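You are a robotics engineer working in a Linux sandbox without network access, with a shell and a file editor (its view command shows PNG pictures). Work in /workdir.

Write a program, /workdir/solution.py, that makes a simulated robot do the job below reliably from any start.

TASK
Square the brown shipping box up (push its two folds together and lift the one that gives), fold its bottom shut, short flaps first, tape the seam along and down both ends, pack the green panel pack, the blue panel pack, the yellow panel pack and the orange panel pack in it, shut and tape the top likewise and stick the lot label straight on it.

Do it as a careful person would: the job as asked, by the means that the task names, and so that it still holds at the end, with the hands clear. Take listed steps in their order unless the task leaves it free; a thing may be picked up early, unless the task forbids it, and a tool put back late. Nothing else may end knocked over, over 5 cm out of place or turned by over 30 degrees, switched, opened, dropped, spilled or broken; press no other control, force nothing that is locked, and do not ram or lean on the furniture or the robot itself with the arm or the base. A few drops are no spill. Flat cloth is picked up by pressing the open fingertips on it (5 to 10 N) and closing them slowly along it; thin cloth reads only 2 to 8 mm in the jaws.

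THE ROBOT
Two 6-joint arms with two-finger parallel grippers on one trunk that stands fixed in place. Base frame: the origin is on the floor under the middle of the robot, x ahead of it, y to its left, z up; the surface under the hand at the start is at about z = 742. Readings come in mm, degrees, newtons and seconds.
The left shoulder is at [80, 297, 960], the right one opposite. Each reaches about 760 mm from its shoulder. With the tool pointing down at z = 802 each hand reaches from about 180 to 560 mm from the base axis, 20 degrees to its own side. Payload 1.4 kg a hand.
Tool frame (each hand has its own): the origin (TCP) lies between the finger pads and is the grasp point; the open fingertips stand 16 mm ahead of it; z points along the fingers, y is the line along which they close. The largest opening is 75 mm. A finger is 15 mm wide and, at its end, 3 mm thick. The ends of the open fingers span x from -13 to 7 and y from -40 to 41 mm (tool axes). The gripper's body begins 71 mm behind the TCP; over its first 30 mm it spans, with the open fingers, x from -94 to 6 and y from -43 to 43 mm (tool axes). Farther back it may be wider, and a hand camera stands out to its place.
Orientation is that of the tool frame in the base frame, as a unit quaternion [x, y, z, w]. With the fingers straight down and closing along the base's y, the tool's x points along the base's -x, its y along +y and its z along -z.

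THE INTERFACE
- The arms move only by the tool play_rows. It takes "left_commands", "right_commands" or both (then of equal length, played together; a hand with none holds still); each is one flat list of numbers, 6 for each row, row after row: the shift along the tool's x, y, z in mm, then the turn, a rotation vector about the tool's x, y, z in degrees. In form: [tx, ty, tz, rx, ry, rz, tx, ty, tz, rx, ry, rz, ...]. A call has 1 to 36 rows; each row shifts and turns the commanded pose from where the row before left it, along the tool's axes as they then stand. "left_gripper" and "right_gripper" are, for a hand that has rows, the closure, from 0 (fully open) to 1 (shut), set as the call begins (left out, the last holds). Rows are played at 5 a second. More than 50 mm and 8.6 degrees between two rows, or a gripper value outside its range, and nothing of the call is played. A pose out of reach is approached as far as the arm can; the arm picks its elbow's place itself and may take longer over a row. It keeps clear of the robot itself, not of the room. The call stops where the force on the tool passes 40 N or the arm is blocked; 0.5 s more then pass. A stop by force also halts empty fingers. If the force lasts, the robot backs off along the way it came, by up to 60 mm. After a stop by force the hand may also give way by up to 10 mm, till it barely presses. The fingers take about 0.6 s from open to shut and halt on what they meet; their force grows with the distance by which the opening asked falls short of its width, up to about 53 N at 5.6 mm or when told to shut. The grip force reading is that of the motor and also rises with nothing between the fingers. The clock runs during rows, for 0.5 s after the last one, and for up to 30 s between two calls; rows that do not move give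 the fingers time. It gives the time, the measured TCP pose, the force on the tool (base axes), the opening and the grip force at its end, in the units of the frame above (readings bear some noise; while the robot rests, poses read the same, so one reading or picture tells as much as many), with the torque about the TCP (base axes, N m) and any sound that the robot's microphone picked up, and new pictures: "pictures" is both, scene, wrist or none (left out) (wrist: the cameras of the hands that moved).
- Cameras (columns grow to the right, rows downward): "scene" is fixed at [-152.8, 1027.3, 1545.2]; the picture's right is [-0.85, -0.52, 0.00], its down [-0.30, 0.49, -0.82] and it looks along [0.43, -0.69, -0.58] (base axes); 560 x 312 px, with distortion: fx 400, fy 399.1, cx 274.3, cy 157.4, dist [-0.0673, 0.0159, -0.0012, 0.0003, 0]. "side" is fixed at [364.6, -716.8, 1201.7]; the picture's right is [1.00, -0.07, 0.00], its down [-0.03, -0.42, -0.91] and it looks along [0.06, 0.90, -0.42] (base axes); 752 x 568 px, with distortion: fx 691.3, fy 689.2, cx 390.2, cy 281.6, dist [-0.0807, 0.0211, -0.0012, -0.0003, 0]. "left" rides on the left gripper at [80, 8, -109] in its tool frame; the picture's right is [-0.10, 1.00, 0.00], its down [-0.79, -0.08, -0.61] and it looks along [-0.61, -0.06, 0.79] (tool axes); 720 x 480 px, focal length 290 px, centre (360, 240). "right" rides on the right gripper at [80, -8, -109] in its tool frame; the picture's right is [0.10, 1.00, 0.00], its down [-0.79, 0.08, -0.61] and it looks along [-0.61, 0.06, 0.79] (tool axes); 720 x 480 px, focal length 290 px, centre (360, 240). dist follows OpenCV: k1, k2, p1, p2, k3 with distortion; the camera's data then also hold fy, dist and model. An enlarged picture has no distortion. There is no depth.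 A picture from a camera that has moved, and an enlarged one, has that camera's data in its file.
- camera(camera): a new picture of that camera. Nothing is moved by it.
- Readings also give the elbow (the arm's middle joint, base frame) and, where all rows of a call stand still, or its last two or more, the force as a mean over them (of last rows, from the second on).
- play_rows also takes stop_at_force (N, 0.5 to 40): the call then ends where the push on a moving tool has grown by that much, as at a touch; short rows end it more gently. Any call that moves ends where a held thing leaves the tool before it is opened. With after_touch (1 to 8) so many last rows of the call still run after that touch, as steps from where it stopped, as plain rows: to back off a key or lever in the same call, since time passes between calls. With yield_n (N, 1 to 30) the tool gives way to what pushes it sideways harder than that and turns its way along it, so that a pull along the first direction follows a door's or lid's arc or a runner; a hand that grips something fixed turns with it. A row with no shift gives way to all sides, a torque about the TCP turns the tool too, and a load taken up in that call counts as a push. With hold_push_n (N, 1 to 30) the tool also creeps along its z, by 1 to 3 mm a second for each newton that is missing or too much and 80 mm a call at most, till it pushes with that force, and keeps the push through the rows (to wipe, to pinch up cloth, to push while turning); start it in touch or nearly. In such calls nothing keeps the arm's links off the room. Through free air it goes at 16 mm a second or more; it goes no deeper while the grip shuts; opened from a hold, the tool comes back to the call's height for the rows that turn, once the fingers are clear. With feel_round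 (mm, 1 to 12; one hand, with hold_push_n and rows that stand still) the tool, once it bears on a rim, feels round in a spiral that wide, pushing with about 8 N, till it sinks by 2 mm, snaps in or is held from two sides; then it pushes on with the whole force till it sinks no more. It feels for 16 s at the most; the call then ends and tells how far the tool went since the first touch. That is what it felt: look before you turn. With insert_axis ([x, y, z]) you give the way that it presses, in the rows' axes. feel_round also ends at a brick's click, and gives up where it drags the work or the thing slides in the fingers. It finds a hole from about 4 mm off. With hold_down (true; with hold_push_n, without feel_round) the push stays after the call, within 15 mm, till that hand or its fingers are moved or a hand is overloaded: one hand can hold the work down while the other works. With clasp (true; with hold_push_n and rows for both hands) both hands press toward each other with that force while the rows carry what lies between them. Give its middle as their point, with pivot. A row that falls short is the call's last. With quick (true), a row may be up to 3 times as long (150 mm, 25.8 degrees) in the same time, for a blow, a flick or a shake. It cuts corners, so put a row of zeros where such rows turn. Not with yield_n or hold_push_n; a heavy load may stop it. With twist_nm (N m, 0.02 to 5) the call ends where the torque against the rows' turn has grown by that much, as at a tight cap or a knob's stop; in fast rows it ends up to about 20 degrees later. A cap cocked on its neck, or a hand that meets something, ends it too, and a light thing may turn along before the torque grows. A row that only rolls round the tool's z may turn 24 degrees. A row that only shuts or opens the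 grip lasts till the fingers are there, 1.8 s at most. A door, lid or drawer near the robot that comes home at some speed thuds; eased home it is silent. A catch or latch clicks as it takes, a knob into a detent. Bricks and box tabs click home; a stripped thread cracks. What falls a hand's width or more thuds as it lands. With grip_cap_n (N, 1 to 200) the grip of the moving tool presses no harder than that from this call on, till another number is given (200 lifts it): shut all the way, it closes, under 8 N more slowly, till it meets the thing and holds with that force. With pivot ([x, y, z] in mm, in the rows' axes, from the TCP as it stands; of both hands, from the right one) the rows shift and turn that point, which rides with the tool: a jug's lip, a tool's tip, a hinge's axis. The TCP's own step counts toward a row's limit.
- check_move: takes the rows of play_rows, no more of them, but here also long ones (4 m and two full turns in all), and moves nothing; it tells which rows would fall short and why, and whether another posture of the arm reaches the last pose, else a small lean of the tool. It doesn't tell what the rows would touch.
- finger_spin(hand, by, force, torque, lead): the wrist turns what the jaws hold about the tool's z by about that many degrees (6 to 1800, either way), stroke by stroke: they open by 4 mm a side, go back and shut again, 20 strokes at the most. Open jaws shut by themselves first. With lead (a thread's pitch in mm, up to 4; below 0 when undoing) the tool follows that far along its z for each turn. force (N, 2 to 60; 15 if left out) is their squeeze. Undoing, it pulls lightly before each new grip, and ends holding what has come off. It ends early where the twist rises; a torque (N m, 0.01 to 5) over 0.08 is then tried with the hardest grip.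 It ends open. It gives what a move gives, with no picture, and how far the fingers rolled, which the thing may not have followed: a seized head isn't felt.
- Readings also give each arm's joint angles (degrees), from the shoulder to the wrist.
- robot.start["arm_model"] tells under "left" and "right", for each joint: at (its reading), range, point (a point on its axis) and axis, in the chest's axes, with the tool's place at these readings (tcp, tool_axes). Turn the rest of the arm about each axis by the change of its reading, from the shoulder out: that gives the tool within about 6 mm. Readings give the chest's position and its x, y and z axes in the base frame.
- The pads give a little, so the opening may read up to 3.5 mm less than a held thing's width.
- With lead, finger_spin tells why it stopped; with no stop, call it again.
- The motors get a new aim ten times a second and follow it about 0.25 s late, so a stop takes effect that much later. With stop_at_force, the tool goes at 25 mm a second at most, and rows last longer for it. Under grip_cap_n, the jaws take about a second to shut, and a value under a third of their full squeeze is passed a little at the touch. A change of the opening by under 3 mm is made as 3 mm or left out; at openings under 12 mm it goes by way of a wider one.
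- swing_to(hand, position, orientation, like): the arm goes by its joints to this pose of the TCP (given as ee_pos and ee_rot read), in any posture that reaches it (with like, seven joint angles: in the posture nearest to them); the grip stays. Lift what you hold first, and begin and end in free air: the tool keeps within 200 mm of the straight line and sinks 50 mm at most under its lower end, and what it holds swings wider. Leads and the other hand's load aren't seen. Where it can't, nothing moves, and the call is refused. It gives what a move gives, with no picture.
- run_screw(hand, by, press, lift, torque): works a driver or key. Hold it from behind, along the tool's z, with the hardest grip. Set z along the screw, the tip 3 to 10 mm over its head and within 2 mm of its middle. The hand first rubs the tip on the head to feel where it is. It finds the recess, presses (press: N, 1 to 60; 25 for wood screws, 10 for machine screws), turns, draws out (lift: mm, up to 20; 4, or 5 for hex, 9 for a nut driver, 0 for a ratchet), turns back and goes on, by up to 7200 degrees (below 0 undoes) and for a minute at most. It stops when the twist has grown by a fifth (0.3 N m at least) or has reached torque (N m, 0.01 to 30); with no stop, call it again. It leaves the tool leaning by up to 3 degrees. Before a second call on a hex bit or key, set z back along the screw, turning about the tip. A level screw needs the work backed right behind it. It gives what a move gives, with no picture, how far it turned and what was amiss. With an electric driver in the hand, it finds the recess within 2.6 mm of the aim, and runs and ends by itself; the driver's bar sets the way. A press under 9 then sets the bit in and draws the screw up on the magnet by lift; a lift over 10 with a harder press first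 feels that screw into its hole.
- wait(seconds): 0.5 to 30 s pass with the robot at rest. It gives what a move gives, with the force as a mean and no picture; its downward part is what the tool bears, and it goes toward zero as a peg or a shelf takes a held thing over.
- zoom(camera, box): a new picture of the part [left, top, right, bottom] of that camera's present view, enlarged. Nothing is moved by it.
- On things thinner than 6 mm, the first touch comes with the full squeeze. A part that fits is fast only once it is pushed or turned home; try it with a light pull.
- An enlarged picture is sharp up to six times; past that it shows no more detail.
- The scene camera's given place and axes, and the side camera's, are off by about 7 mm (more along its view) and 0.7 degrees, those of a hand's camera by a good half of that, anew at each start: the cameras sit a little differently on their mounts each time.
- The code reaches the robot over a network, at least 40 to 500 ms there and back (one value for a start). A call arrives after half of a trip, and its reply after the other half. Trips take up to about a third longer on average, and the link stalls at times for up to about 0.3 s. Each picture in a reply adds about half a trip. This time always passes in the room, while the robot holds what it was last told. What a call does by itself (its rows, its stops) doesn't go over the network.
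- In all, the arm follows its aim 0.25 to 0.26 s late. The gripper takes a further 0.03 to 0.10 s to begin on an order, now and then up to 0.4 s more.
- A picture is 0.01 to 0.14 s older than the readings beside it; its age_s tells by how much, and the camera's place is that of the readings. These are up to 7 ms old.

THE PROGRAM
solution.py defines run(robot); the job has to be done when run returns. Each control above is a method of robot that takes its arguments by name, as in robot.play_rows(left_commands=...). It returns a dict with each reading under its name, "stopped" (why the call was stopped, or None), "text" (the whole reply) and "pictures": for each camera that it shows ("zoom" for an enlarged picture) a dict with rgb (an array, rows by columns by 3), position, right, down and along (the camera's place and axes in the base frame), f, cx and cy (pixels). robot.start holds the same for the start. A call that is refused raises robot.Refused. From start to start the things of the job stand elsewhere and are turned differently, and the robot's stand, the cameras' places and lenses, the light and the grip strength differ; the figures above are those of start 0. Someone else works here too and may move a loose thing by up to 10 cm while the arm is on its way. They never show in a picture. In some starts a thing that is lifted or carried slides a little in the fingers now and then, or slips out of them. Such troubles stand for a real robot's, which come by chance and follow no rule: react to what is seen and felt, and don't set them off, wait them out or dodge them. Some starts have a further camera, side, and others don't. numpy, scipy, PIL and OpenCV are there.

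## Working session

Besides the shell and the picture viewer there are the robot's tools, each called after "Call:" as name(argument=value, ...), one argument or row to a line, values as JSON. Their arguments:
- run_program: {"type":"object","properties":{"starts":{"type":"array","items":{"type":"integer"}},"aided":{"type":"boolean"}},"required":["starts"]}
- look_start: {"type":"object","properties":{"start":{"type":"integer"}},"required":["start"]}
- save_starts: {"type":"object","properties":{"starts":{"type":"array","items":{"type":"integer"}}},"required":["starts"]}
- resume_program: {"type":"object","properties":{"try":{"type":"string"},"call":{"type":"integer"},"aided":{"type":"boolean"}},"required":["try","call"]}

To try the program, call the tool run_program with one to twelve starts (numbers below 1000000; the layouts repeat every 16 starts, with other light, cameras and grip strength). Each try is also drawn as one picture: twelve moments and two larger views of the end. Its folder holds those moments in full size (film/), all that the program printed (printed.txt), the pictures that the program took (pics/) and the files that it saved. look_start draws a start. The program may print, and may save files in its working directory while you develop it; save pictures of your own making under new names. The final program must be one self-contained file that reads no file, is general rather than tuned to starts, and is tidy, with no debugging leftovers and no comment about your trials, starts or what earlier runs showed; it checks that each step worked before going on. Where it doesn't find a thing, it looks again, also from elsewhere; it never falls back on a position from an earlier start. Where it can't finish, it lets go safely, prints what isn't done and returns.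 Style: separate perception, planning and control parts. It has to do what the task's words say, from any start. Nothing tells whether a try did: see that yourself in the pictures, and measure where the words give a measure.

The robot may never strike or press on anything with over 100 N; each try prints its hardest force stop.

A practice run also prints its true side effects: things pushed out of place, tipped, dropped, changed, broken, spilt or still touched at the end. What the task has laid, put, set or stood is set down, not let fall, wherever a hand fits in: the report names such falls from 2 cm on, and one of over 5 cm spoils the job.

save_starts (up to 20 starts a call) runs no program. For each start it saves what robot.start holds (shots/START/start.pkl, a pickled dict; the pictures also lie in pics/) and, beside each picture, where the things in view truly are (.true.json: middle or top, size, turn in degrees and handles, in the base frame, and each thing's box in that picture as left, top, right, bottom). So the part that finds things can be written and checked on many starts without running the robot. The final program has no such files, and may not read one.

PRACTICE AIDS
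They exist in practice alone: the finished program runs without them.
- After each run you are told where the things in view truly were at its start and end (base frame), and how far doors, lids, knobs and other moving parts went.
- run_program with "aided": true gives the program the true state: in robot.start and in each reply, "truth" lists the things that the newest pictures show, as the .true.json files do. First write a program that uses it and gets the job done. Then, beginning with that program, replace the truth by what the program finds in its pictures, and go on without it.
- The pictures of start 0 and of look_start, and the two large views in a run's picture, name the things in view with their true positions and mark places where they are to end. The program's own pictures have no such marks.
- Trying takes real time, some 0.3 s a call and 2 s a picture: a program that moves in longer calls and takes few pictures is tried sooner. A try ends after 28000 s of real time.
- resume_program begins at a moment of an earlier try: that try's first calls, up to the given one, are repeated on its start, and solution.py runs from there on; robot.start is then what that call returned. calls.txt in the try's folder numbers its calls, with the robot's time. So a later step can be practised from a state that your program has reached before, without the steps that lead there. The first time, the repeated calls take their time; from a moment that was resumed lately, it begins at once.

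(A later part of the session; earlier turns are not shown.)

```bash
cd /workdir && cat src/80_worker.py src/55_strokes.py
```

```text
# ======================================================================================
# Control: looking, picking up and setting down
# ======================================================================================

ATTEMPTS = 6


class Worker:
    """The robot's basic skills."""

    def __init__(self, robot):
        self.rig, self.scene = Rig(robot), Scene()
        self.plan = Planner(self.rig.arms, self.scene)

    def persist(self, action, *arguments):
        """Does something, backing off and starting anew after each setback."""
        for attempt in range(ATTEMPTS):
            try:
                if attempt:
                    self.recover()
                return action(*arguments)
            except Setback as setback:
                if attempt == ATTEMPTS - 1:
                    raise
                print('Trying again: %s.' % setback)

    def recover(self):
        """Takes the hands off whatever they touch, and sets a pack or the gun back where it was taken from."""
        rig, paths = self.rig, {}
        for hand in HANDS:
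            tool = rig.tool(hand)
            ways = [tool.moved(EZ * up - tool.R[:, 2] * back) for up, back in ((15, 35), (35, 10), (0, 35), (0, 15), (0, 0))]
            motions = [Motion(hand, [way], rig.opening(hand), rig.loads[hand]) for way in ways]
            paths[hand] = [tool] + self.plan.choose(motions, self.plan.space(spheres=rig.spheres(OTHER[hand])))[0].steps
        rig.follow(paths, step=10)
        for hand, load in rig.loads.items():
            if load and load.thing.name in MOVABLE:
                if rig.opening(hand) < 12:
                    rig.loads[hand] = None
                else:
                    self.set_down(hand, load.thing.source)

    def go(self, hand, goal, opening=None, then=()):
        """Takes a hand to a pose; the other hand first makes way for that and for the waypoints that follow."""
        rig, other = self.rig, OTHER[hand]
        there = self.plan.swept([Motion(hand, [goal, *then], WIDEST, rig.loads[hand])])
        pressing = rig.last[other] and rig.last[other].push.any()
        if not pressing and not rig.loads[other] and apart(there, rig.spheres(other)) < (30 if then else 5):
            rig.travel(other, self.rest_pose(other), self.scene.blocks())
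        rig.travel(hand, goal, self.scene.blocks(), opening)

    def rest_pose(self, hand):
        return self.rig.arms[hand].pose_at(vec(*SURVEY_POSTURES[0]))

    def perform(self, motions, step=10):
        """Brings both hands to the box and leads them through their motions together."""
        for motion in motions:
            self.go(motion.hand, motion.steps[0], motion.opening)
        self.confirm_box()
        self.rig.follow({motion.hand: motion.steps[1:] for motion in motions}, step=step)

    # ---- looking

    def look_around(self, aside=0):
        """Views of the whole table from both hands."""
        rig, views = self.rig, []
        for posture in np.array(SURVEY_POSTURES, float) - (aside, 0, 0, 0, 0, aside):
            for hand in HANDS:
                pose = rig.arms[hand].forward(posture)
                space = self.plan.space(spheres=rig.spheres(OTHER[hand]))
                if not rig.loads[hand] and self.plan.rate(Motion(hand, [pose], WIDEST), space=space) > -30 \
                        and space.clearance(rig.body(hand, WIDEST), posture) > 10:
                    rig.travel(hand, rig.arms[hand].pose_at(posture), self.scene.blocks(), WIDEST)
                    views += rig.look(hand)
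        return views

    def note(self, name, views):
        """Updates a thing's place from these views; gives the thing if they show it."""
        found = recognise(self.scene[name], views, self.scene) if views else None
        if not found:
            return None
        thing, sighting = found
        thing.joints = sighting.joints
        return self.scene.put(thing, at_height(sighting.pose, thing.z))

    def find(self, name, views=()):
        """Finds a thing in these views, or else by looking around from several places."""
        thing = self.note(name, views) or self.note(name, self.look_around()) or self.note(name, self.look_around(25))
        if not thing:
            raise Setback('the %s is not to be seen' % title(name))
        return thing

    def face(self, hand, point, bearing, *standoff):
        """Points a hand's camera at a place."""
        space = self.plan.space(spheres=self.rig.spheres(OTHER[hand]))
        self.go(hand, self.plan.viewpoint(hand, point, bearing, space, *standoff), WIDEST)

    def watch_box(self, bearings=(-60, 60)):
        """Views of the box from each free hand."""
        middle = self.scene['box'].blocks()[0].pose.p
        hands = [hand for hand in HANDS if not self.rig.loads[hand]]
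        for hand in hands:
            self.face(hand, middle, bearings[HANDS.index(hand)])
        return self.rig.look(*hands)

    def see_box(self, form=None, pose=None):
        """Looks at the box, which is expected to have this form and pose."""
        self.scene.put(form or self.scene['box'], pose or self.scene['box'].pose)
        return self.find('box', self.watch_box())

    def confirm_box(self):
        """A last look from where the hands are, to make sure that the box and the things round it are where they expect them."""
        box, views = self.scene['box'], self.rig.look(*HANDS)
        sighting = fit_shape(Shape(box.shape.layers, box.joints, box.shape.spreads), views, box.pose, tolerance=7)
        if sighting.share < .5 or sighting.sound() and moved_much(box.pose, sighting.pose, 18, 8):
            self.note('box', views)
            raise Setback('the box has moved')
        if self.keep_track(views):
            raise Setback('something has been moved')

    def keep_track(self, views):
        """Notes the packs and the gun where these views show them shifted; tells whether any is."""
        things = [thing for name, thing in self.scene.items() if name in MOVABLE and thing.pose]
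        places = [(thing, moved_to(thing, views, self.scene)) for thing in things]
        return any([self.scene.put(thing, place) for thing, place in places if place])

    # ---- picking up and setting down

    def locate(self, name):
        return self.scene[name] if self.scene[name].pose else self.find(name)

    def take(self, hand, name, choose_grip):
        """Grips a thing where a last look from above finds it, and lifts it."""
        rig, thing, (opening, force) = self.rig, self.locate(name), HANDLING[name]
        for _ in range(ATTEMPTS):
            grip, expected = choose_grip(thing), thing.pose
            above = self.plan.hover(hand, expected @ grip, (75, 55))
            self.go(hand, above, opening)
            views = rig.look(hand)
            thing = self.find(name, views)
            if not self.keep_track(views) and not moved_much(expected, thing.pose) and not moved_much(above, rig.target(hand)):
                break
        else:
            raise Setback('the %s does not stay put' % title(name))
        tool = thing.pose @ grip
        self.plan.missed.append(tool)
        rig.move(hand, withdrawn(tool, 38), step=12, openings={hand: self.plan.opening(hand, thing, tool)})
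        rig.settle(hand)
        rig.shift(hand, tool.p - withdrawn(tool, 38).p, step=9)
        rig.settle(hand, goal=tool)
        rig.grip(hand, 0, 5, grip_cap_n=force)
        if abs(rig.opening(hand) - thing.size[1]) > 8 or rig.tool(hand).gap(tool)[0] > 10:
            rig.grip(hand, opening, grip_cap_n=200)
            rig.move(hand, above)
            raise Setback('the grip on the %s missed' % title(name))
        self.plan.missed.pop()
        rig.loads[hand], thing.source, thing.pose = Load(thing, grip), thing.pose, None
        self.check_load(hand)
        rig.move(hand, withdrawn(tool, 55), step=9)

    def check_load(self, hand):
        """Notes how the held thing lies between the fingers; tells whether it is seen to sit properly."""
        rig, load = self.rig, self.rig.loads[hand]
        grip = seen_grip(load.thing, load.grip, *rig.look(hand))
        rig.loads[hand] = Load(load.thing, grip or load.grip)
        return bool(grip)

    def release(self, hand, opening):
        self.rig.last[hand], self.rig.loads[hand] = Step(self.rig.target(hand)), None
        self.rig.shift(hand, 0 * EZ)
        self.rig.grip(hand, opening, grip_cap_n=200)

    def set_down(self, hand, place):
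        """Sets the held thing down on the table, and sees that it lies there."""
        rig, thing = self.rig, self.rig.loads[hand].thing
        self.go(hand, self.plan.hover(hand, place @ rig.loads[hand].grip, (55,) if thing.name in PACK_COLOURS else (110, 80, 55)))
        self.check_load(hand)
        tool = place @ rig.loads[hand].grip
        rig.move(hand, tool.moved(EZ * 40), tool.moved(EZ * 8), step=10)
        rig.move(hand, tool.moved(-EZ), step=4)
        self.release(hand, HANDLING[thing.name][0])
        self.scene.put(thing, place)
        rig.move(hand, withdrawn(tool, 55), step=15)
        return self.find(thing.name, rig.look(hand))


# ======================================================================================
# Planning: where the fingers go for each piece of work
# ======================================================================================

FINGERTIP, TIP_FRONT, TIP_MIDDLE, TIP_BACK = vec(0, 0, 16), vec(5, 0, 16), vec(-3, 0, 16), vec(-8, 0, 16)
TAPING_YAW = -48.0
CLASP_FORCE = 6.0
HOOK_OPENING, CLASP_OPENING, LABEL_OPENING, FLAP_OPENING = 32.0, 62.0, 34.0, {'left': 30.0, 'right': 0.0}
WORK_GRIP = Pose((45, 0, 0), turn(EZ, 180) @ DOWN)      # the tool in the gun's frame
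CARRY_GRIPS = [Pose((15, 0, 0), turn(EY, -tilt) @ DOWN) for tilt in (0, 12, 25)]
UPRIGHT, ANY_TILT = (0,), (0, 12, -12, 25, -25, 40, -40)
TAB_DEPTH = 43.0
PACK_SLOTS = ((-3, 30, 0), (-3, -30, 0), (-16, 30, 1), (-16, -30, 1))       # x, y and layer in the box


class Step:
    """A true tool pose, with the force that a point of the tool is to exert there."""

    def __init__(self, pose, push=(0, 0, 0), at=FINGERTIP):
        self.pose, self.push, self.at = pose, np.array(push, float), np.array(at, float)

    def blend(self, other, part):
        at = other.at if not self.push.any() else self.at if not other.push.any() else self.at + (other.at - self.at) * part
        return Step(self.pose.blend(other.pose, part), self.push + (other.push - self.push) * part, at)

    def moved(self, shift):
        return Step(self.pose.moved(shift), self.push, self.at)

    def forces(self, load=None):
        """The outside forces on the tool, each as (point in the tool frame, force)."""
        return [(self.at, -self.push)] * bool(self.push.any()) + ([(load.centre, -EZ * load.thing.weight)] if load else [])


def as_step(goal):
    return goal if isinstance(goal, Step) else Step(goal)


class Load:
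    """A thing in a hand; `grip` is the tool's pose in the thing's frame."""

    def __init__(self, thing, grip):
        self.thing, self.grip = thing, grip
        self.centre, self.spheres = grip.inv() @ thing.centre, placed_spheres(grip.inv(), thing.spheres)


def lean(toward, angle, x):
    """The tool pointing down, its tip leaning by this angle toward a level direction."""
    return axes(-EZ * cosd(angle) + unit(toward) * sind(angle), x)


def tip_step(frame, point, R, at=FINGERTIP, push=(0, 0, 0)):
    """A point of the tool at a place, with an attitude and a push, all given in a thing's frame."""
    return Step(frame @ Pose(np.asarray(point, float) - R @ at, R), frame.R @ push, at)


def touch(point, normal, R, force=0, away=0, drag=(0, 0, 0)):
    """The shut fingertips pressing on a surface along its inward normal, or standing off from it."""
    lead = (cuboid((16, 5, 0)) @ (normal @ R)).max()
    return tip_step(Pose(), point - normal * (away + lead), R, TIP_MIDDLE, normal * force + drag)


def attitudes(toward, leans=(50, 35, 20), sways=(0, 20, -20, 35, -35, 50, -50)):
    """Attitudes of a tool that points down and leans toward a level direction."""
    return [axes(-EZ + toward * np.tan(np.radians(a)) + np.cross(EZ, toward) * np.tan(np.radians(b)), turn(EZ, spin) @ -toward)
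            for a in leans for b in sways for spin in (0, 45, -45, 90, -90, 135, -135, 180)]


def dragging_path(flat, goal, hand, force=8):
    """One hand's part in drawing the flat box over the table, with a fingertip on top that is steep enough to take it along."""
    def at(part, force=0, away=0, drag=(0, 0, 0)):
        spot = flat.blend(goal, part) @ point
        return touch(spot, -EZ, lean(outward(hand, spot), 12, -outward(hand, spot)), force, away, drag)
    point = (-50, -25, 9) if hand == 'left' else (170, -25, 11)
    way = goal @ point - flat @ point
    drag = way / (np.linalg.norm(way) + 10) * force * .45
    return [at(0, 0, 40), at(0), at(0, force)] + [at(part, force, 0, drag) for part in (0, .5, 1)] + [at(1, force), at(1), at(1, 0, 40)]


def fold_stop(flat, force=0, away=0, height=1.5, slant=30, down=0):
    """The left fingertip behind the left fold."""
    return tip_step(flat, (-LONG_WALL / 2 - 3 - away, 0, height), lean(EX, slant, -EY), TIP_MIDDLE, (force, 0, -down))


def fold_lift(flat, angle, push=(0, 0, 0), radius=SHORT_WALL + 3):
    """The right fingertip at the right fold, whose end wall is raised by this angle."""
    point = (LONG_WALL / 2 + radius * cosd(angle), 0, BOARD + radius * sind(angle))
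    return tip_step(flat, point, lean(-EX, 20 + min(angle, 90) / 4.5, -EY), TIP_MIDDLE, push)


def fold_pinch(flat, angle, force, away=0):
    """Both fingertips pushing the folds toward each other."""
    return {'left': fold_stop(flat, force, away, down=1), 'right': fold_lift(flat, angle, -EX * force, SHORT_WALL + 3 + away)}


def fold_hook(flat, angle, push=(0, 0, 0), away=0):
    """The right fingers astride the right fold: one fingertip on the upper wall, the other finger round the fold."""
    slant = 25 + min(angle, 90) / 9
    depth = HOOK_OPENING * sind(slant)
    x = LONG_WALL / 2 + SHORT_WALL * cosd(angle) + 2 - (depth - 4) * np.tan(np.radians(min(slant, 90 - angle)))
    point = vec(x - HOOK_OPENING / 2 * cosd(slant) + away, 0, 2 * BOARD + SHORT_WALL * sind(angle) - depth / 2)
    return tip_step(flat, point, lean(-EX, slant, -EY), TIP_MIDDLE, push)


def fold_raising(flat, angle, right=fold_hook, extra=0):
    """Both hands squeezing the sleeve along its diagonal, so that it opens to this angle without tipping."""
    part, push = np.clip((angle - 30) / 40, 0, 1), turn(EY, -angle) @ (-6.5, 0, 3)
    return {'left': fold_stop(flat, extra - 1 - push[0], 3 * part, 1.5 + 6 * part, 30 + 15 * part), 'right': right(flat, angle, push)}


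def together(stations):
    return {hand: [station[hand] for station in stations] for hand in HANDS}


def squaring_strokes(flat, shift, start=15):
    """Both hands' ways that raise the parted right fold, shift the sleeve and bend it past square."""
    shifted, halfway = flat @ Pose(EX * shift), max(start, 80)
    slant = np.interp(start, (30, 70), (30, 45))
    return {
        'ready': {'left': [fold_stop(flat, 0, 12, z, slant) for z in (30, 2)],
                  'right': [fold_hook(flat, start, away=10).moved(EZ * z) for z in (30, 1)]},
        'hook': {'left': [fold_stop(flat, 2, 0, 2, slant, 1)], 'right': [fold_hook(flat, start, -2 * EX)]},
        'raise': together([fold_raising(flat, a) for a in np.linspace(min(start + 8, halfway), halfway, 11)]),
        'shift': together([fold_raising(at, halfway, extra=2.5 * (shift > 0)) for at in (flat, shifted)]),
        'pass': {'left': [fold_raising(shifted, min(a, 95))['left'] for a in range(90, 106, 5)],
                 'right': [fold_raising(shifted, a)['right'] for a in range(90, 106, 5)] + [fold_hook(shifted, 108, (-.5, 0, -9))]},
        'leave': {'left': [fold_stop(shifted, 0, 25, 15, 45), fold_stop(shifted @ Pose(-EY * 30), 0, 130, 130, 45)]},
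        'bend': {'right': [fold_hook(shifted, a, (0, 0, -8)) for a in range(111, 136, 4)] + [fold_hook(shifted, 137, (-1, 0, -12))]},
        'ease': {'right': [fold_hook(shifted, a, away=(135 - a) / 6).moved(EZ * (135 - a) / 6) for a in range(135, 89, -5)]
                          + [fold_hook(shifted, 90, away=15).moved(EZ * 40)]}}


def pitched(angle):
    """The direction across a box that lies this far from straight up, toward its far side."""
    return EY * sind(angle) + EZ * cosd(angle)


def end_clasp(frame, hand, pitch, force=0, away=0):
    """Both open fingertips on an end wall, the lower one a little ahead; the frame lies midway between the end walls."""
    inward = SIDE[hand] * EX
    R = axes(inward * cosd(14) + pitched(pitch) * sind(14) + pitched(pitch - 90) * sind(2), pitched(pitch))
    return tip_step(frame, -inward * (HALF_LENGTH + away), R, TIP_BACK, inward * force)


def end_pin(frame, hand, pitch, spin, force=0, away=0):
    """The shut fingertips on an end wall, nearly square to it, so that they hold it by friction."""
    inward = SIDE[hand] * EX
    R = axes(inward * cosd(15) + pitched(pitch) * sind(15), pitched(spin))
    return touch(frame @ (-inward * HALF_LENGTH), frame.R @ inward, frame.R @ R, force, away)


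def clasped(at, stations, force=CLASP_FORCE):
    """A hand's way in to an end wall, pressing on it through the stations, and out again."""
    first, last = stations[0], stations[-1]
    return ([at(*first, 0, 20), at(*first, 0, 4), at(*first, force / 3, 0)] + [at(*station, force, 0) for station in stations]
            + [at(*last, force / 3, 0), at(*last, 0, 4), at(*last, 0, 20)])


def rolling_path(tube, spot, hand, pitch):
    """One hand's part in tipping the lying sleeve onto its top flaps at the work spot; it would hang upright from the lower fingertips."""
    def at(angle, lift, force, away):
        middle = at_height(tube.blend(spot, angle / 90), MAT_Z + (HALF_SLEEVE - 1) * sind(angle) + HALF_WIDTH * cosd(angle) + lift)
        between = 34 * pitched(angle - 94) + (CLASP_OPENING + 3) / 2 * pitched(pitch + angle - 90)
        return end_clasp(middle @ Pose(between), hand, pitch + angle, force, away)
    return clasped(at, [(0, 0)] + [(angle, 15) for angle in range(0, 91, 15)] + [(90, 5), (90, 1)])


def flipping_path(box, spot, hand, first_pitch, last_pitch, spin):
    """One hand's part in turning the upturned box over about its long axis, onto the work spot."""
    def at(angle, z, force, away):
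        pitch = first_pitch + (last_pitch - first_pitch) * angle / 180
        return end_pin(at_height(box.blend(spot, angle / 180), MAT_Z + z), hand, pitch, spin + .97 * angle, force, away)
    return clasped(at, [(0, 95), (0, 118)] + [(angle, 152) for angle in range(24, 145, 24)] + [(180, 110), (180, 92), (180, 85)], 11)


def shoving_path(box, spot, hand, pitch, spin):
    """One hand's part in sliding the standing box over the table."""
    def at(part, force, away):
        return end_pin(at_height(box.blend(spot, part), min(box.p[2] - 17, MAT_Z + 95)), hand, pitch, spin, force, away)
    return clasped(at, [(0,), (.5,), (1,)], 8)


def aligning_path(tube, goal, hand, pitch):
    """One hand's part in carrying the lying sleeve by its end walls, just clear of the table."""
    def at(part, lift, force, away):
        return end_clasp(at_height(tube.blend(goal, part), MAT_Z + 95 + lift), hand, pitch, force, away)
    return clasped(at, [(0, 0), (0, 12), (.5, 12), (1, 12), (1, 0)])


def short_flap(box, hand, angle, radius=45, force=0, tilt=None, aside=0):
    """A fingertip on the short flap at its own end, folded in by this angle; it meets it squarely, lest the open box shear away."""
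    inward = SIDE[hand] * EX
    normal = inward * cosd(angle) - EZ * sind(angle)
    tilt = np.interp(angle, (-30, -10, 10, 40, 90, 130, 165), (55, 72, 72, 50, 35, 22, 10)) if tilt is None else tilt
    point = -inward * SHORT_HINGE + (0, aside, -4) + radius * (EZ * cosd(angle) + inward * sind(angle)) - 2 * normal
    return tip_step(box, point, lean(inward, tilt, -inward), TIP_FRONT, force * normal)


def long_flap(box, hand, angle, force=0, radius=None, aside=9):
    """The right fingertips on the near long flap or one left finger pad on the far one, which is folded in by this angle."""
    along, inward, opening = SIDE[hand] * EX, -SIDE[hand] * EY, FLAP_OPENING[hand]
    normal = inward * cosd(angle) - EZ * sind(angle)
    radius = radius or np.interp(angle, (40, 90), (67, 61) if opening else (54, 48))
    tilt = np.interp(radius, (67, 90), (42, 58)) if opening else 62
    point = -inward * LONG_HINGE - along * aside + radius * (EZ * cosd(angle) + inward * sind(angle)) - normal * 3
    return tip_step(box, point, lean(along, tilt, -along), TIP_FRONT + EY * (opening / 2 or -3), force * normal)


def wall_push(box, hand, way, ends, R, force=0, away=0):
    """A fingertip beside a corner, on an end wall or a long wall, where it turns the box this way round."""
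    side = SIDE[hand]
    point, normal = ((-HALF_LENGTH, -55 * way, 0), EX) if ends else ((-80, HALF_WIDTH * way, 0), -way * EY)
    return touch(box @ (side * vec(*point) - EZ * 25), box.R @ normal * side, R, force, away)


def seam_hold(box, height=0, force=0):
    """The left fingertips astride the seam, holding both long flaps down."""
    return tip_step(box, (-60, 0, 2 + height), lean(EX, 30, -EX), FINGERTIP, -EZ * force)


def roller_step(box, grip, x, z, swing, push=(0, 0, 0)):
    """The gun nose down over the seam with its roller's axis here, the nose swung ahead by this angle."""
    nose, back = -EZ * cosd(swing) - EX * sind(swing), EX * cosd(swing) - EZ * sind(swing)
    return tip_step(box, (x, 0, z), axes(np.cross(nose, back), nose) @ grip.R, grip.inv() @ GUN_ROLLER, push)


def taping_strokes(box, grip):
    """The gun's way up the right end wall, along the seam, down the left end wall, through the cut and off."""
    at = partial(roller_step, box, grip)
    wall, right, left, down = HALF_LENGTH + 12, (-5.5, 0, 0), (5.2, 0, 0), (0, 0, -6.5)
    return {
        'ready': [at(wall + 25, -TAB_DEPTH, 10)],
        'up': [at(wall, -TAB_DEPTH, 10)] + [at(wall, -TAB_DEPTH, 10, right)] * 3 + [at(wall, -12, 10, right), at(wall, -12, 10)],
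        'over': [at(wall + 1, 12, 10), at(114, 23, 10), at(94, 19, 10)] + [at(94, 16, 10, down)] * 3 + [at(45, 16, 5, down)],
        'along': [at(0, 14, -5, down), at(-30, 14, -12, down), at(-60, 14, -20, down), at(-101, 14, -38, down), at(-101, 14, -38)],
        'down': [at(-118, 16, -44), at(-wall - 3, 6, -48), at(-wall, -12, -48)] + [at(-wall, -12, -48, left)] * 3
                + [at(-wall, -TAB_DEPTH, -48, left)] * 2,
        'cut': [at(-wall, -TAB_DEPTH, -36, (4, 0, 0))] * 2 + [at(-wall, -TAB_DEPTH, -36), at(-wall - 25, 5 - TAB_DEPTH, -36)],
        'off': [at(-wall - 25, 50, -36)]}


def pack_grips(thing, hand, tilts):
    """Ways to hold a pack across its width, as tool poses in its frame; a tilt takes the fingers farther out or in."""
    out = outward(hand, thing.pose.p) @ thing.pose.R
    slopes = dict.fromkeys(tuple(np.clip(out * np.tan(np.radians(tilt)), (-1, -aside, 0), (1, aside, 0)))
                           for aside in (.2, .4) for tilt in tilts)
    return [Pose((way * 4, 0, -4), axes(slope - EZ, way * EX)) for slope in slopes for way in (1, -1)]


def upended(thing):
    return thing.size[2] > thing.size[0]


def nudging_path(thing, way, distance, R):
    """The shut fingertips' way down behind a pack and along one of its axes: low, so that it slides, or high to lay it flat."""
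    depth = 20 if upended(thing) else thing.size[2] - 14
    point, normal = thing.pose @ (-way * thing.size / 2 - EZ * depth), thing.pose.R @ way
    start, end = touch(point, normal, R, 0, 7), touch(point + normal * distance, normal, R, 0, 7)
    return [start.moved(EZ * 45), start, touch(point + normal * distance, normal, R, .7), end, end.moved(EZ * 45)]


def withdrawn(tool, height):
    """A tool pose raised in the plane of its fingers, so that they keep off what lies between them."""
    return tool.moved(height * (EZ - tool.R[:, 1] * tool.R[2, 1]))


def packing_path(box, hand, load, slot, tilt, apex):
    """The tool's way in between the upright flaps and down till the pack stands in its slot, leaning to an apex over the box's middle."""
    def holding(R, x, y, z):
        corners = (load.grip.inv() @ cuboid(*load.thing.bulk[0])) @ (box.R @ R).T
        return at_height(Pose(box @ (x, y, 0) - corners.mean(0), box.R @ R), z - corners[:, 2].min())
    (x, y, floor), inward, rim = slot, SIDE[hand] * EX, box.p[2]
    entering, upright = lean(inward + EY * .6, tilt, -inward), axes((x, y, -apex), -inward)
    return [holding(entering, x / 2, y * .7, rim + FLAP + 8), holding(Pose(R=upright).blend(Pose(R=entering), .25).R, x, y * .9, rim - 20),
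            holding(upright, x, y, max(rim - 55, floor + 10)), holding(upright, x, y, floor + 8), holding(upright, x, y, floor - 3)]


def label_grip(bearing, way, tilt=0):
    """The tool in the label's frame, pinching its free end from this bearing."""
    toward = level(90 - bearing)
    z = toward * cosd(tilt) - EZ * sind(tilt)
    return Pose(LABEL_PINCH - EX * .4 * bearing - z * 8, axes(z, way * np.cross(EZ, toward)))


def backed(tool, distance, up=0):
    """A tool pose drawn back on the level."""
    return tool.moved(EZ * up - unit(tool.R[:, 2] * (1, 1, 0)) * distance)


def peeling_path(label, grip):
    """The tool's way to the label's free end, and off the feeder with it."""
    pinch = label @ grip
    return [backed(pinch, 30), pinch] + [pinch.moved(label.R @ way) for way in ((0, -15, 20), (0, -25, 45), (0, -25, 75))]


def label_lowering(place, pitch):
    """The pitched label's poses as its far edge comes down on its place and its pinched end follows on an arc."""
    edge, reach = LABEL_SIZE[1] / 2, LABEL_SIZE[1] / 2 - LABEL_PINCH[1]
    return [place @ Pose((0, edge - reach * cosd(angle), reach * sind(angle) + above), turn(EX, -pitch)) @ Pose(-LABEL_PINCH)
            for angle, above in [(pitch + 5, 15)] + [(angle, 0) for angle in np.linspace(pitch + 5, 3.5, 4)]]


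def label_leaving(tool):
    """The tool's way out from under the laid label's end."""
    return [backed(tool, 15), backed(tool, 38), backed(tool, 48, 36)]


def label_dab(place, R, y):
    """The right fingertips pressing once on the label's middle line."""
    return [touch(place @ (0, y, 0), -EZ, R, *press) for press in ((0, 20), (0, 0), (7, 0), (7, 0), (0, 0), (0, 12))]
```

```bash
cd /workdir && cat src/25_things.py src/47_scene.py
```

```text
# ======================================================================================
# The things of the job
# ======================================================================================

# The flat or lying box has its frame on the mat under the middle of the lower long wall, the standing box in the
# middle of its upper rim; x runs along the long walls to the robot's right.
HALF_LENGTH, HALF_WIDTH, WALL, FLAP, BOARD = 113.0, 78.0, 101.0, 76.0, 3.5
LONG_WALL, SHORT_WALL, HALF_SLEEVE = 220.0, 150.0, WALL / 2 + FLAP
SHORT_HINGE, LONG_HINGE = 111.5, 76.5
UPRIGHT_RIM, UPTURNED_RIM = MAT_Z + WALL + 1, MAT_Z + WALL + FLAP
PACK_COLOURS = ('green', 'blue', 'yellow', 'orange')
MOVABLE = ('tape gun', *PACK_COLOURS)
PACK_SIZES = ((82, 46, 40), (82, 40, 46), (46, 40, 82))      # as it lies, fallen on its side, standing on end
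LABEL_SIZE, LABEL_Z = (60, 90, 0), 815.0      # the label's y runs from its free end into the feeder
LABEL_PINCH = vec(0, -35, 0)
GUN_Z = 769.0       # the gun's frame lies in the middle of its handle, with x toward its nose
GUN_HUB, GUN_ROLLER = vec(130, 27, 0), vec(231, -32, 0)
CARD_LEAN, CARD_WIDTH, CARD_HEIGHT = 31.0, 440.0, 330.0


def title(name):
    return name + ' panel pack' * (name in PACK_COLOURS)


def cuboid(size, centre=(0, 0, 0)):
    return np.array(list(itertools.product((-.5, .5), repeat=3))) * size + centre


def disc(radius, centre):
    return np.array([radius * level(a) for a in range(0, 360, 20)]) + centre


class Block:
    """A box-shaped obstacle."""

    def __init__(self, pose, size, centre=(0, 0, 0)):
        self.pose, self.half = pose @ Pose(centre), np.asarray(size, float) / 2

    def corners(self):
        return self.pose @ cuboid(2 * self.half)


class Shape:
    """How a thing looks: `layers(*joints)` gives its convex parts, as arrays of corners, for each colour."""

    def __init__(self, layers, joints=(), spreads=()):
        self.layers = layers if callable(layers) else partial(dict, layers)
        self.joints, self.spreads = np.array(joints, float), np.array(spreads, float)


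def sleeve_layers(angle):
    wall = cuboid((LONG_WALL + BOARD * sind(angle), 2 * HALF_SLEEVE, BOARD), (0, 0, BOARD / 2))
    return {'card': [np.vstack([wall, wall + SHORT_WALL * vec(cosd(angle), 0, sind(angle)) + EZ * BOARD])]}


def box_layers(depth, shear, *flaps):
    """The standing box with this shear and these angles of its left, right, near and far flaps."""
    parts = [cuboid((LONG_WALL + BOARD, SHORT_WALL + 2 * BOARD, depth), (0, 0, -depth / 2))]
    for inward, angle in zip((EX, -EX, EY, -EY), flaps):
        width, hinge = (SHORT_WALL, -inward * LONG_WALL / 2 - EZ * 4) if inward[0] else (LONG_WALL, -inward * LONG_HINGE)
        frame = Pose(hinge, axes(EZ * cosd(angle) + inward * sind(angle), np.cross(EZ, inward)))
        parts.append(frame @ cuboid((width - 6, BOARD, FLAP), (0, 0, FLAP / 2)))
    return {'card': [part + np.outer(part[:, 1], (sind(shear), cosd(shear) - 1, 0)) for part in parts]}


class Thing:
    """A loose thing: how it looks and lies, its bulk as blocks and as spheres in its own frame, and where it is."""

    def __init__(self, name, shape, z, yaws, bulk, spheres=None, weight=0, centre=(0, 0, 0), variants=()):
        self.name, self.shape, self.z, self.yaws, self.bulk = name, shape, z, yaws, bulk
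        self.spheres, self.weight, self.centre, self.variants = spheres, weight, centre, variants
        self.size, self.pose, self.source, self.joints = vec(*bulk[0][0]), None, None, shape.joints

    def blocks(self, pose=None):
        return [Block(pose or self.pose, size, centre) for size, centre in self.bulk]


def placed_spheres(pose, spheres):
    return np.column_stack([pose @ spheres[:, :3], spheres[:, 3]])


def sleeve(angle=2.0, spread=40):
    """The box lying on a long wall, its end walls raised by this angle."""
    lean, height = SHORT_WALL * cosd(angle), SHORT_WALL * sind(angle) + 2 * BOARD
    bulk = [((LONG_WALL + abs(lean) + 2 * BOARD, 2 * HALF_SLEEVE, height), (lean / 2, 0, height / 2))]
    return Thing('box', Shape(sleeve_layers, [angle], [spread]), MAT_Z, range(-135, -44, 5), bulk,
                 variants=[partial(sleeve, other) for other in (2, 30, 60, 90) if spread])


def standing_box(rim, short=0, long=0, spread=25, variants=None):
    """The box standing with its upper rim at this height and its upper flaps folded in by these angles."""
    depth, above = rim - MAT_Z, FLAP * cosd(min(short, long)) + 1
    shape = Shape(partial(box_layers, depth), [0, short, short, long, long], [3] + [spread] * 4)
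    bulk = [((2 * HALF_LENGTH, 2 * HALF_WIDTH, depth + above), (0, 0, (above - depth) / 2))]
    return Thing('box', shape, rim, range(-160, 20, 6), bulk,
                 variants=variants or [partial(standing_box, rim, *flaps) for flaps in ((0, 0), (70, 48), (90, 90))])


def pack(colour, size=PACK_SIZES[0]):
    """A pack about the middle of its top; the green one stands out from the table by its label, or else by its lighter top."""
    length, width, height = size
    body, label = [cuboid(size, (0, 0, -height / 2))], [cuboid((73, 19, 0))]
    if size == PACK_SIZES[0]:
        layers = {'label on green': label} if colour == 'green' else {colour: body, 'neutral': label}
    else:
        layers = {colour: [cuboid((length, width, 0))] if colour == 'green' else body}
    centres = np.vstack([cuboid(vec(*size) - 22), cuboid((0, width - 22, height - 22))[:4]]) - EZ * height / 2
    return Thing(colour, Shape(layers), TABLE_Z + height, range(0, 180, 10), [(size, (0, 0, -height / 2))],
                 np.column_stack([centres, [14] * 12]), .8, (0, 0, -height / 2),
                 [partial(pack, colour, other) for other in PACK_SIZES if other != size])


def tape_gun():
    handle = np.vstack([cuboid((126, 21, 22)), cuboid((119, 14, 30))]) + EX * 5.5
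    bulk = [((130, 24, 44), (5, 0, -7)), ((40, 56, 30), (55, 4, -14)), ((108, 108, 58), GUN_HUB), ((62, 70, 56), (214, -10, -1))]
    spheres = ([(x, 0, 0, 18) for x in (-45, -20, 5, 30, 55)] + [(x, y, z, 16) for x, y in ((200, -10), (232, -28)) for z in (-16, 0, 16)]
               + [(*(GUN_HUB + 30 * level(a) + EZ * z), 24) for a in range(0, 360, 60) for z in (-8, 8)])
    return Thing('tape gun', Shape({'red': [handle, disc(36, GUN_HUB + EZ * 24)]}), GUN_Z, range(0, 360, 6), bulk,
                 np.array(spheres, float), 4.4, (102, 15, -2))


def lot_label():
    """The label, with the feeder that it lies on as part of its bulk."""
    return Thing('lot label', Shape({'white': [cuboid(LABEL_SIZE)]}), LABEL_Z, range(-180, 0, 10),
                 [((122, 120, 75), (0, 38, -38)), ((60, 90, 2), (0, 0, 0))],
                 np.array([(x, y, -4, 17) for x in (-15, 15) for y in (-28, 0, 28)], float))


# ======================================================================================
# Perception: the table and what lies on it
# ======================================================================================

SURVEY_POSTURES = [[-15, -8, 103, 85, 90, -15], [-15, 10, 87, 70, 88, -10], [35, 16, 80, 82, 90, 22], [40, -6, 103, 84, 90, 40]]
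FURNITURE = [Block(Pose((500, 0, TABLE_Z - 100)), (1400, 2400, 200)), Block(Pose((0, 0, 826)), (338, 880, 82))]
NOT_YET_SEEN = [Block(Pose((615, 0, 885), turn(EY, CARD_LEAN)), (12, 1460, 340)), Block(Pose((500, 0, 790)), (700, 1400, 100))]


class Scene(dict):
    """The loose things by name, the table's outline and the fixed obstacles."""

    def __init__(self):
        super().__init__((thing.name, thing) for thing in (sleeve(spread=0), tape_gun(), lot_label(), *map(pack, PACK_COLOURS)))
        self.fixed, self.table = FURNITURE + NOT_YET_SEEN, None

    def put(self, thing, pose):
        self[thing.name], thing.pose = thing, pose
        return thing

    def blocks(self, *without):
        return self.fixed + [block for name, thing in self.items() if thing.pose and name not in without for block in thing.blocks()]

    def inset(self, points):
        """How far the outermost of these points lies inside the table's edge."""
        return min(cv2.pointPolygonTest(self.table, (float(x), float(y)), True) for x, y, *_ in points)

    def holds(self, sighting):
        return self.table is None or self.inset([sighting.pose.p]) > -5


def find_card(points):
    """The leaning instruction card, as the plane that most of the scene points above the table lie on."""
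    points = points[(points[:, 2] > TABLE_Z + 20) & (points[:, 2] < TABLE_Z + 300) & (np.abs(points[:, 1]) < 600)]
    most, card = 0, None
    for yaw in range(-35, 36):
        R = turn(EZ, yaw) @ turn(EY, CARD_LEAN)
        depth, across, _ = (points @ R).T
        near = np.abs(depth - np.arange(-100, 500, 3)[:, None]) < 5
        on = near[near.sum(1).argmax()]
        if on.sum() > most:
            middle = R @ vec(depth[on].mean(), np.percentile(across[on], (2, 98)).mean(), 0)
            most, card = on.sum(), Pose(middle + R[:, 2] * (TABLE_Z - middle[2]) / R[2, 2], R)
    if most < 30:
        raise Failure('the instruction card is not found')
    return Block(card, (60, CARD_WIDTH + 30, CARD_HEIGHT), (28, 0, CARD_HEIGHT / 2))


def find_table(views):
    """The outline of the table top, as a convex polygon."""
    green = cv2.morphologyEx((Chart.votes(views, 'table', TABLE_Z) > .2).astype(np.uint8), cv2.MORPH_OPEN, np.ones((3, 3)))
    count, labels = cv2.connectedComponents(green)
    pieces = [Chart.points(0)[labels == k][:, :2] for k in range(1, count)]
    pieces = [piece for piece in pieces if len(piece) > 100 and np.abs(piece[:, 1]).min() < 500]
    if not pieces:
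        raise Failure('the table is not found')
    return cv2.convexHull(np.vstack(pieces).astype(np.float32))[:, 0]


def recognise(thing, views, scene):
    """Looks for a thing where it was, then round about, anywhere and in its other forms; gives it and its sighting, or None."""
    guesses, found = [], []
    if thing.pose:
        sighting = fit_shape(thing.shape, views, at_height(thing.pose, thing.z))
        if sighting.sound(.8):
            return thing, sighting
        guesses = [sighting.pose] + [thing.pose.moved(70 * level(bearing)) for bearing in range(0, 360, 60)]
        found = [(thing, sighting)]
    for form in [thing] + [variant() for variant in thing.variants]:
        found.append((form, search_shape(form.shape, views, form.z, form.yaws, guesses)))
        if found[-1][1].sound(.8) and scene.holds(found[-1][1]):
            break

    def trust(item):
        form, sighting = item
        before = thing.pose or sighting.pose
        turned = abs(wrap(sighting.pose.yaw - before.yaw, form.yaws.stop - form.yaws.start))
        return sighting.share - .04 * (form is not thing) - .1 * (before.gap(sighting.pose)[0] > 120) - .41 * (turned > 100)
    found = [(form, sighting) for form, sighting in found
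             if sighting.sound() and scene.holds(sighting) and (form is thing or sighting.length > 340)]
    return max((item for item in found if trust(item) > .6), key=trust, default=None)


def height_error(scene, views):
    """By how much the calibrated arms see the things on the table too high."""
    free = ON_TABLE + (0, 0, 5, 0, 0, 0)
    errors = [fit_shape(thing.shape, views, thing.pose, free).pose.p[2] - thing.z for thing in scene.values() if thing.pose]
    return float(np.median(errors or 0))


def long_flap_angles(box):
    """How far each hand's long flap is seen to be folded in; one that only leans a little has not been creased."""
    return {hand: angle * (angle > 25) for hand, angle in zip(('right', 'left'), box.joints[3:])}


TAPE_CONTRAST = .12


def patch_tint(view, centre, u, v):
    """The hue of a small rectangle with these half sides, or None where it is hidden or seen edge on."""
    points = centre + np.array([a * u + b * v for a in np.linspace(-1, 1, 9) for b in np.linspace(-1, 1, 9)])
    if view.sample(view.clear, points).min() > .9 and unit(view.pose.p - centre) @ unit(np.cross(u, v)) > .3:
        return np.array([np.median(view.sample(tint, points)) for tint in view.tints[:2]])


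def tape_contrasts(box, views):
    """How the hue along the tape's way, from one end wall to the other, differs from the card beside it; NaN where unseen."""
    stations = [((x, 0, 2), EX) for x in np.linspace(-96, 96, 9)] + [((end * HALF_LENGTH, 0, -28), -end * EZ) for end in (-1, 1)]
    contrasts = []
    for point, along in stations:
        rows = [[patch_tint(view, box @ (point + EY * y), box.R @ along * 9, box.R[:, 1] * 9) for y in (-12, 12, -44, 44)] for view in views]
        contrasts.append(max((np.linalg.norm(row[k] - row[k + 2]) for row in rows for k in (0, 1)
                              if row[k] is not None and row[k + 2] is not None), default=np.nan))
    return np.array(contrasts)


def shows_taped_top(views, box):
    """Whether there is tape all along the middle of this rim, as there cannot be on an open box."""
    strip = box @ np.array(list(itertools.product(range(-96, 97, 6), range(-12, 13, 6), [2])))
    return sum(view.sample((view.masks['orange'] - .7) * view.clear, strip).sum() for view in views) > 0


def moved_to(thing, views, scene):
    """The new place of a thing, if these views show that it has been shifted."""
    sighting = fit_shape(thing.shape, views, thing.pose)
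    if not sighting.sound(.7, 5):
        sighting = search_shape(thing.shape, views, thing.z, thing.yaws)
    shifted = sighting.sound(.8) and scene.holds(sighting) and 18 < thing.pose.gap(sighting.pose)[0] < 130
    return at_height(sighting.pose, thing.z) if shifted else None


def seen_grip(thing, grip, view):
    """The grip in which a hand's own view shows what it held in this grip; None if that is askew, or if the gun droops."""
    nearest = {colour: [max((grip.inv() @ part for part in parts), key=lambda part: part[:, 0].mean())]
               for colour, parts in thing.shape.layers().items()}
    is_pack = thing.name in PACK_COLOURS
    sighting = fit_shape(Shape(nearest), [view], view.tool, vec(12, 1, 4 if is_pack else 10, 0, 0, 0))
    shift = view.tool.inv() @ sighting.pose
    return grip @ shift.inv() if (sighting.share > .35 if is_pack else sighting.share > .7 and shift.p[2] < 5) else None


def shows_pack(views, colour, box, top):
    """Whether a pack's colour shows inside the open box, where the pack would have its top at this height."""
    points = at_height(box, top) @ np.array(list(itertools.product(range(-104, 105, 4), range(-68, 69, 4), [0])))
    shade = {'green': 'table', 'orange': 'deep orange'}.get(colour, colour)
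    return any(view.sample(view.masks[shade] * view.clear, points).sum() * 16 > 800 for view in views)


def label_twist(label, views, expected):
    """How a pinched label is shifted and turned in its plane from this pose; None if it is not seen there."""
    pinch = Pose(LABEL_PINCH)
    sighting = max((fit_shape(label.shape, views, expected @ pinch @ Pose(R=turn(EZ, twist) @ turn(EX, -4)) @ pinch.inv(), vec(8, 8, 4, 6, 4, 10))
                    for twist in (0, -10, 10)), key=lambda sighting: sighting.share)
    offset = expected.inv() @ sighting.pose
    return flat_pose(offset.p * (1, 1, 0), offset.yaw) if sighting.share > .55 else None
```

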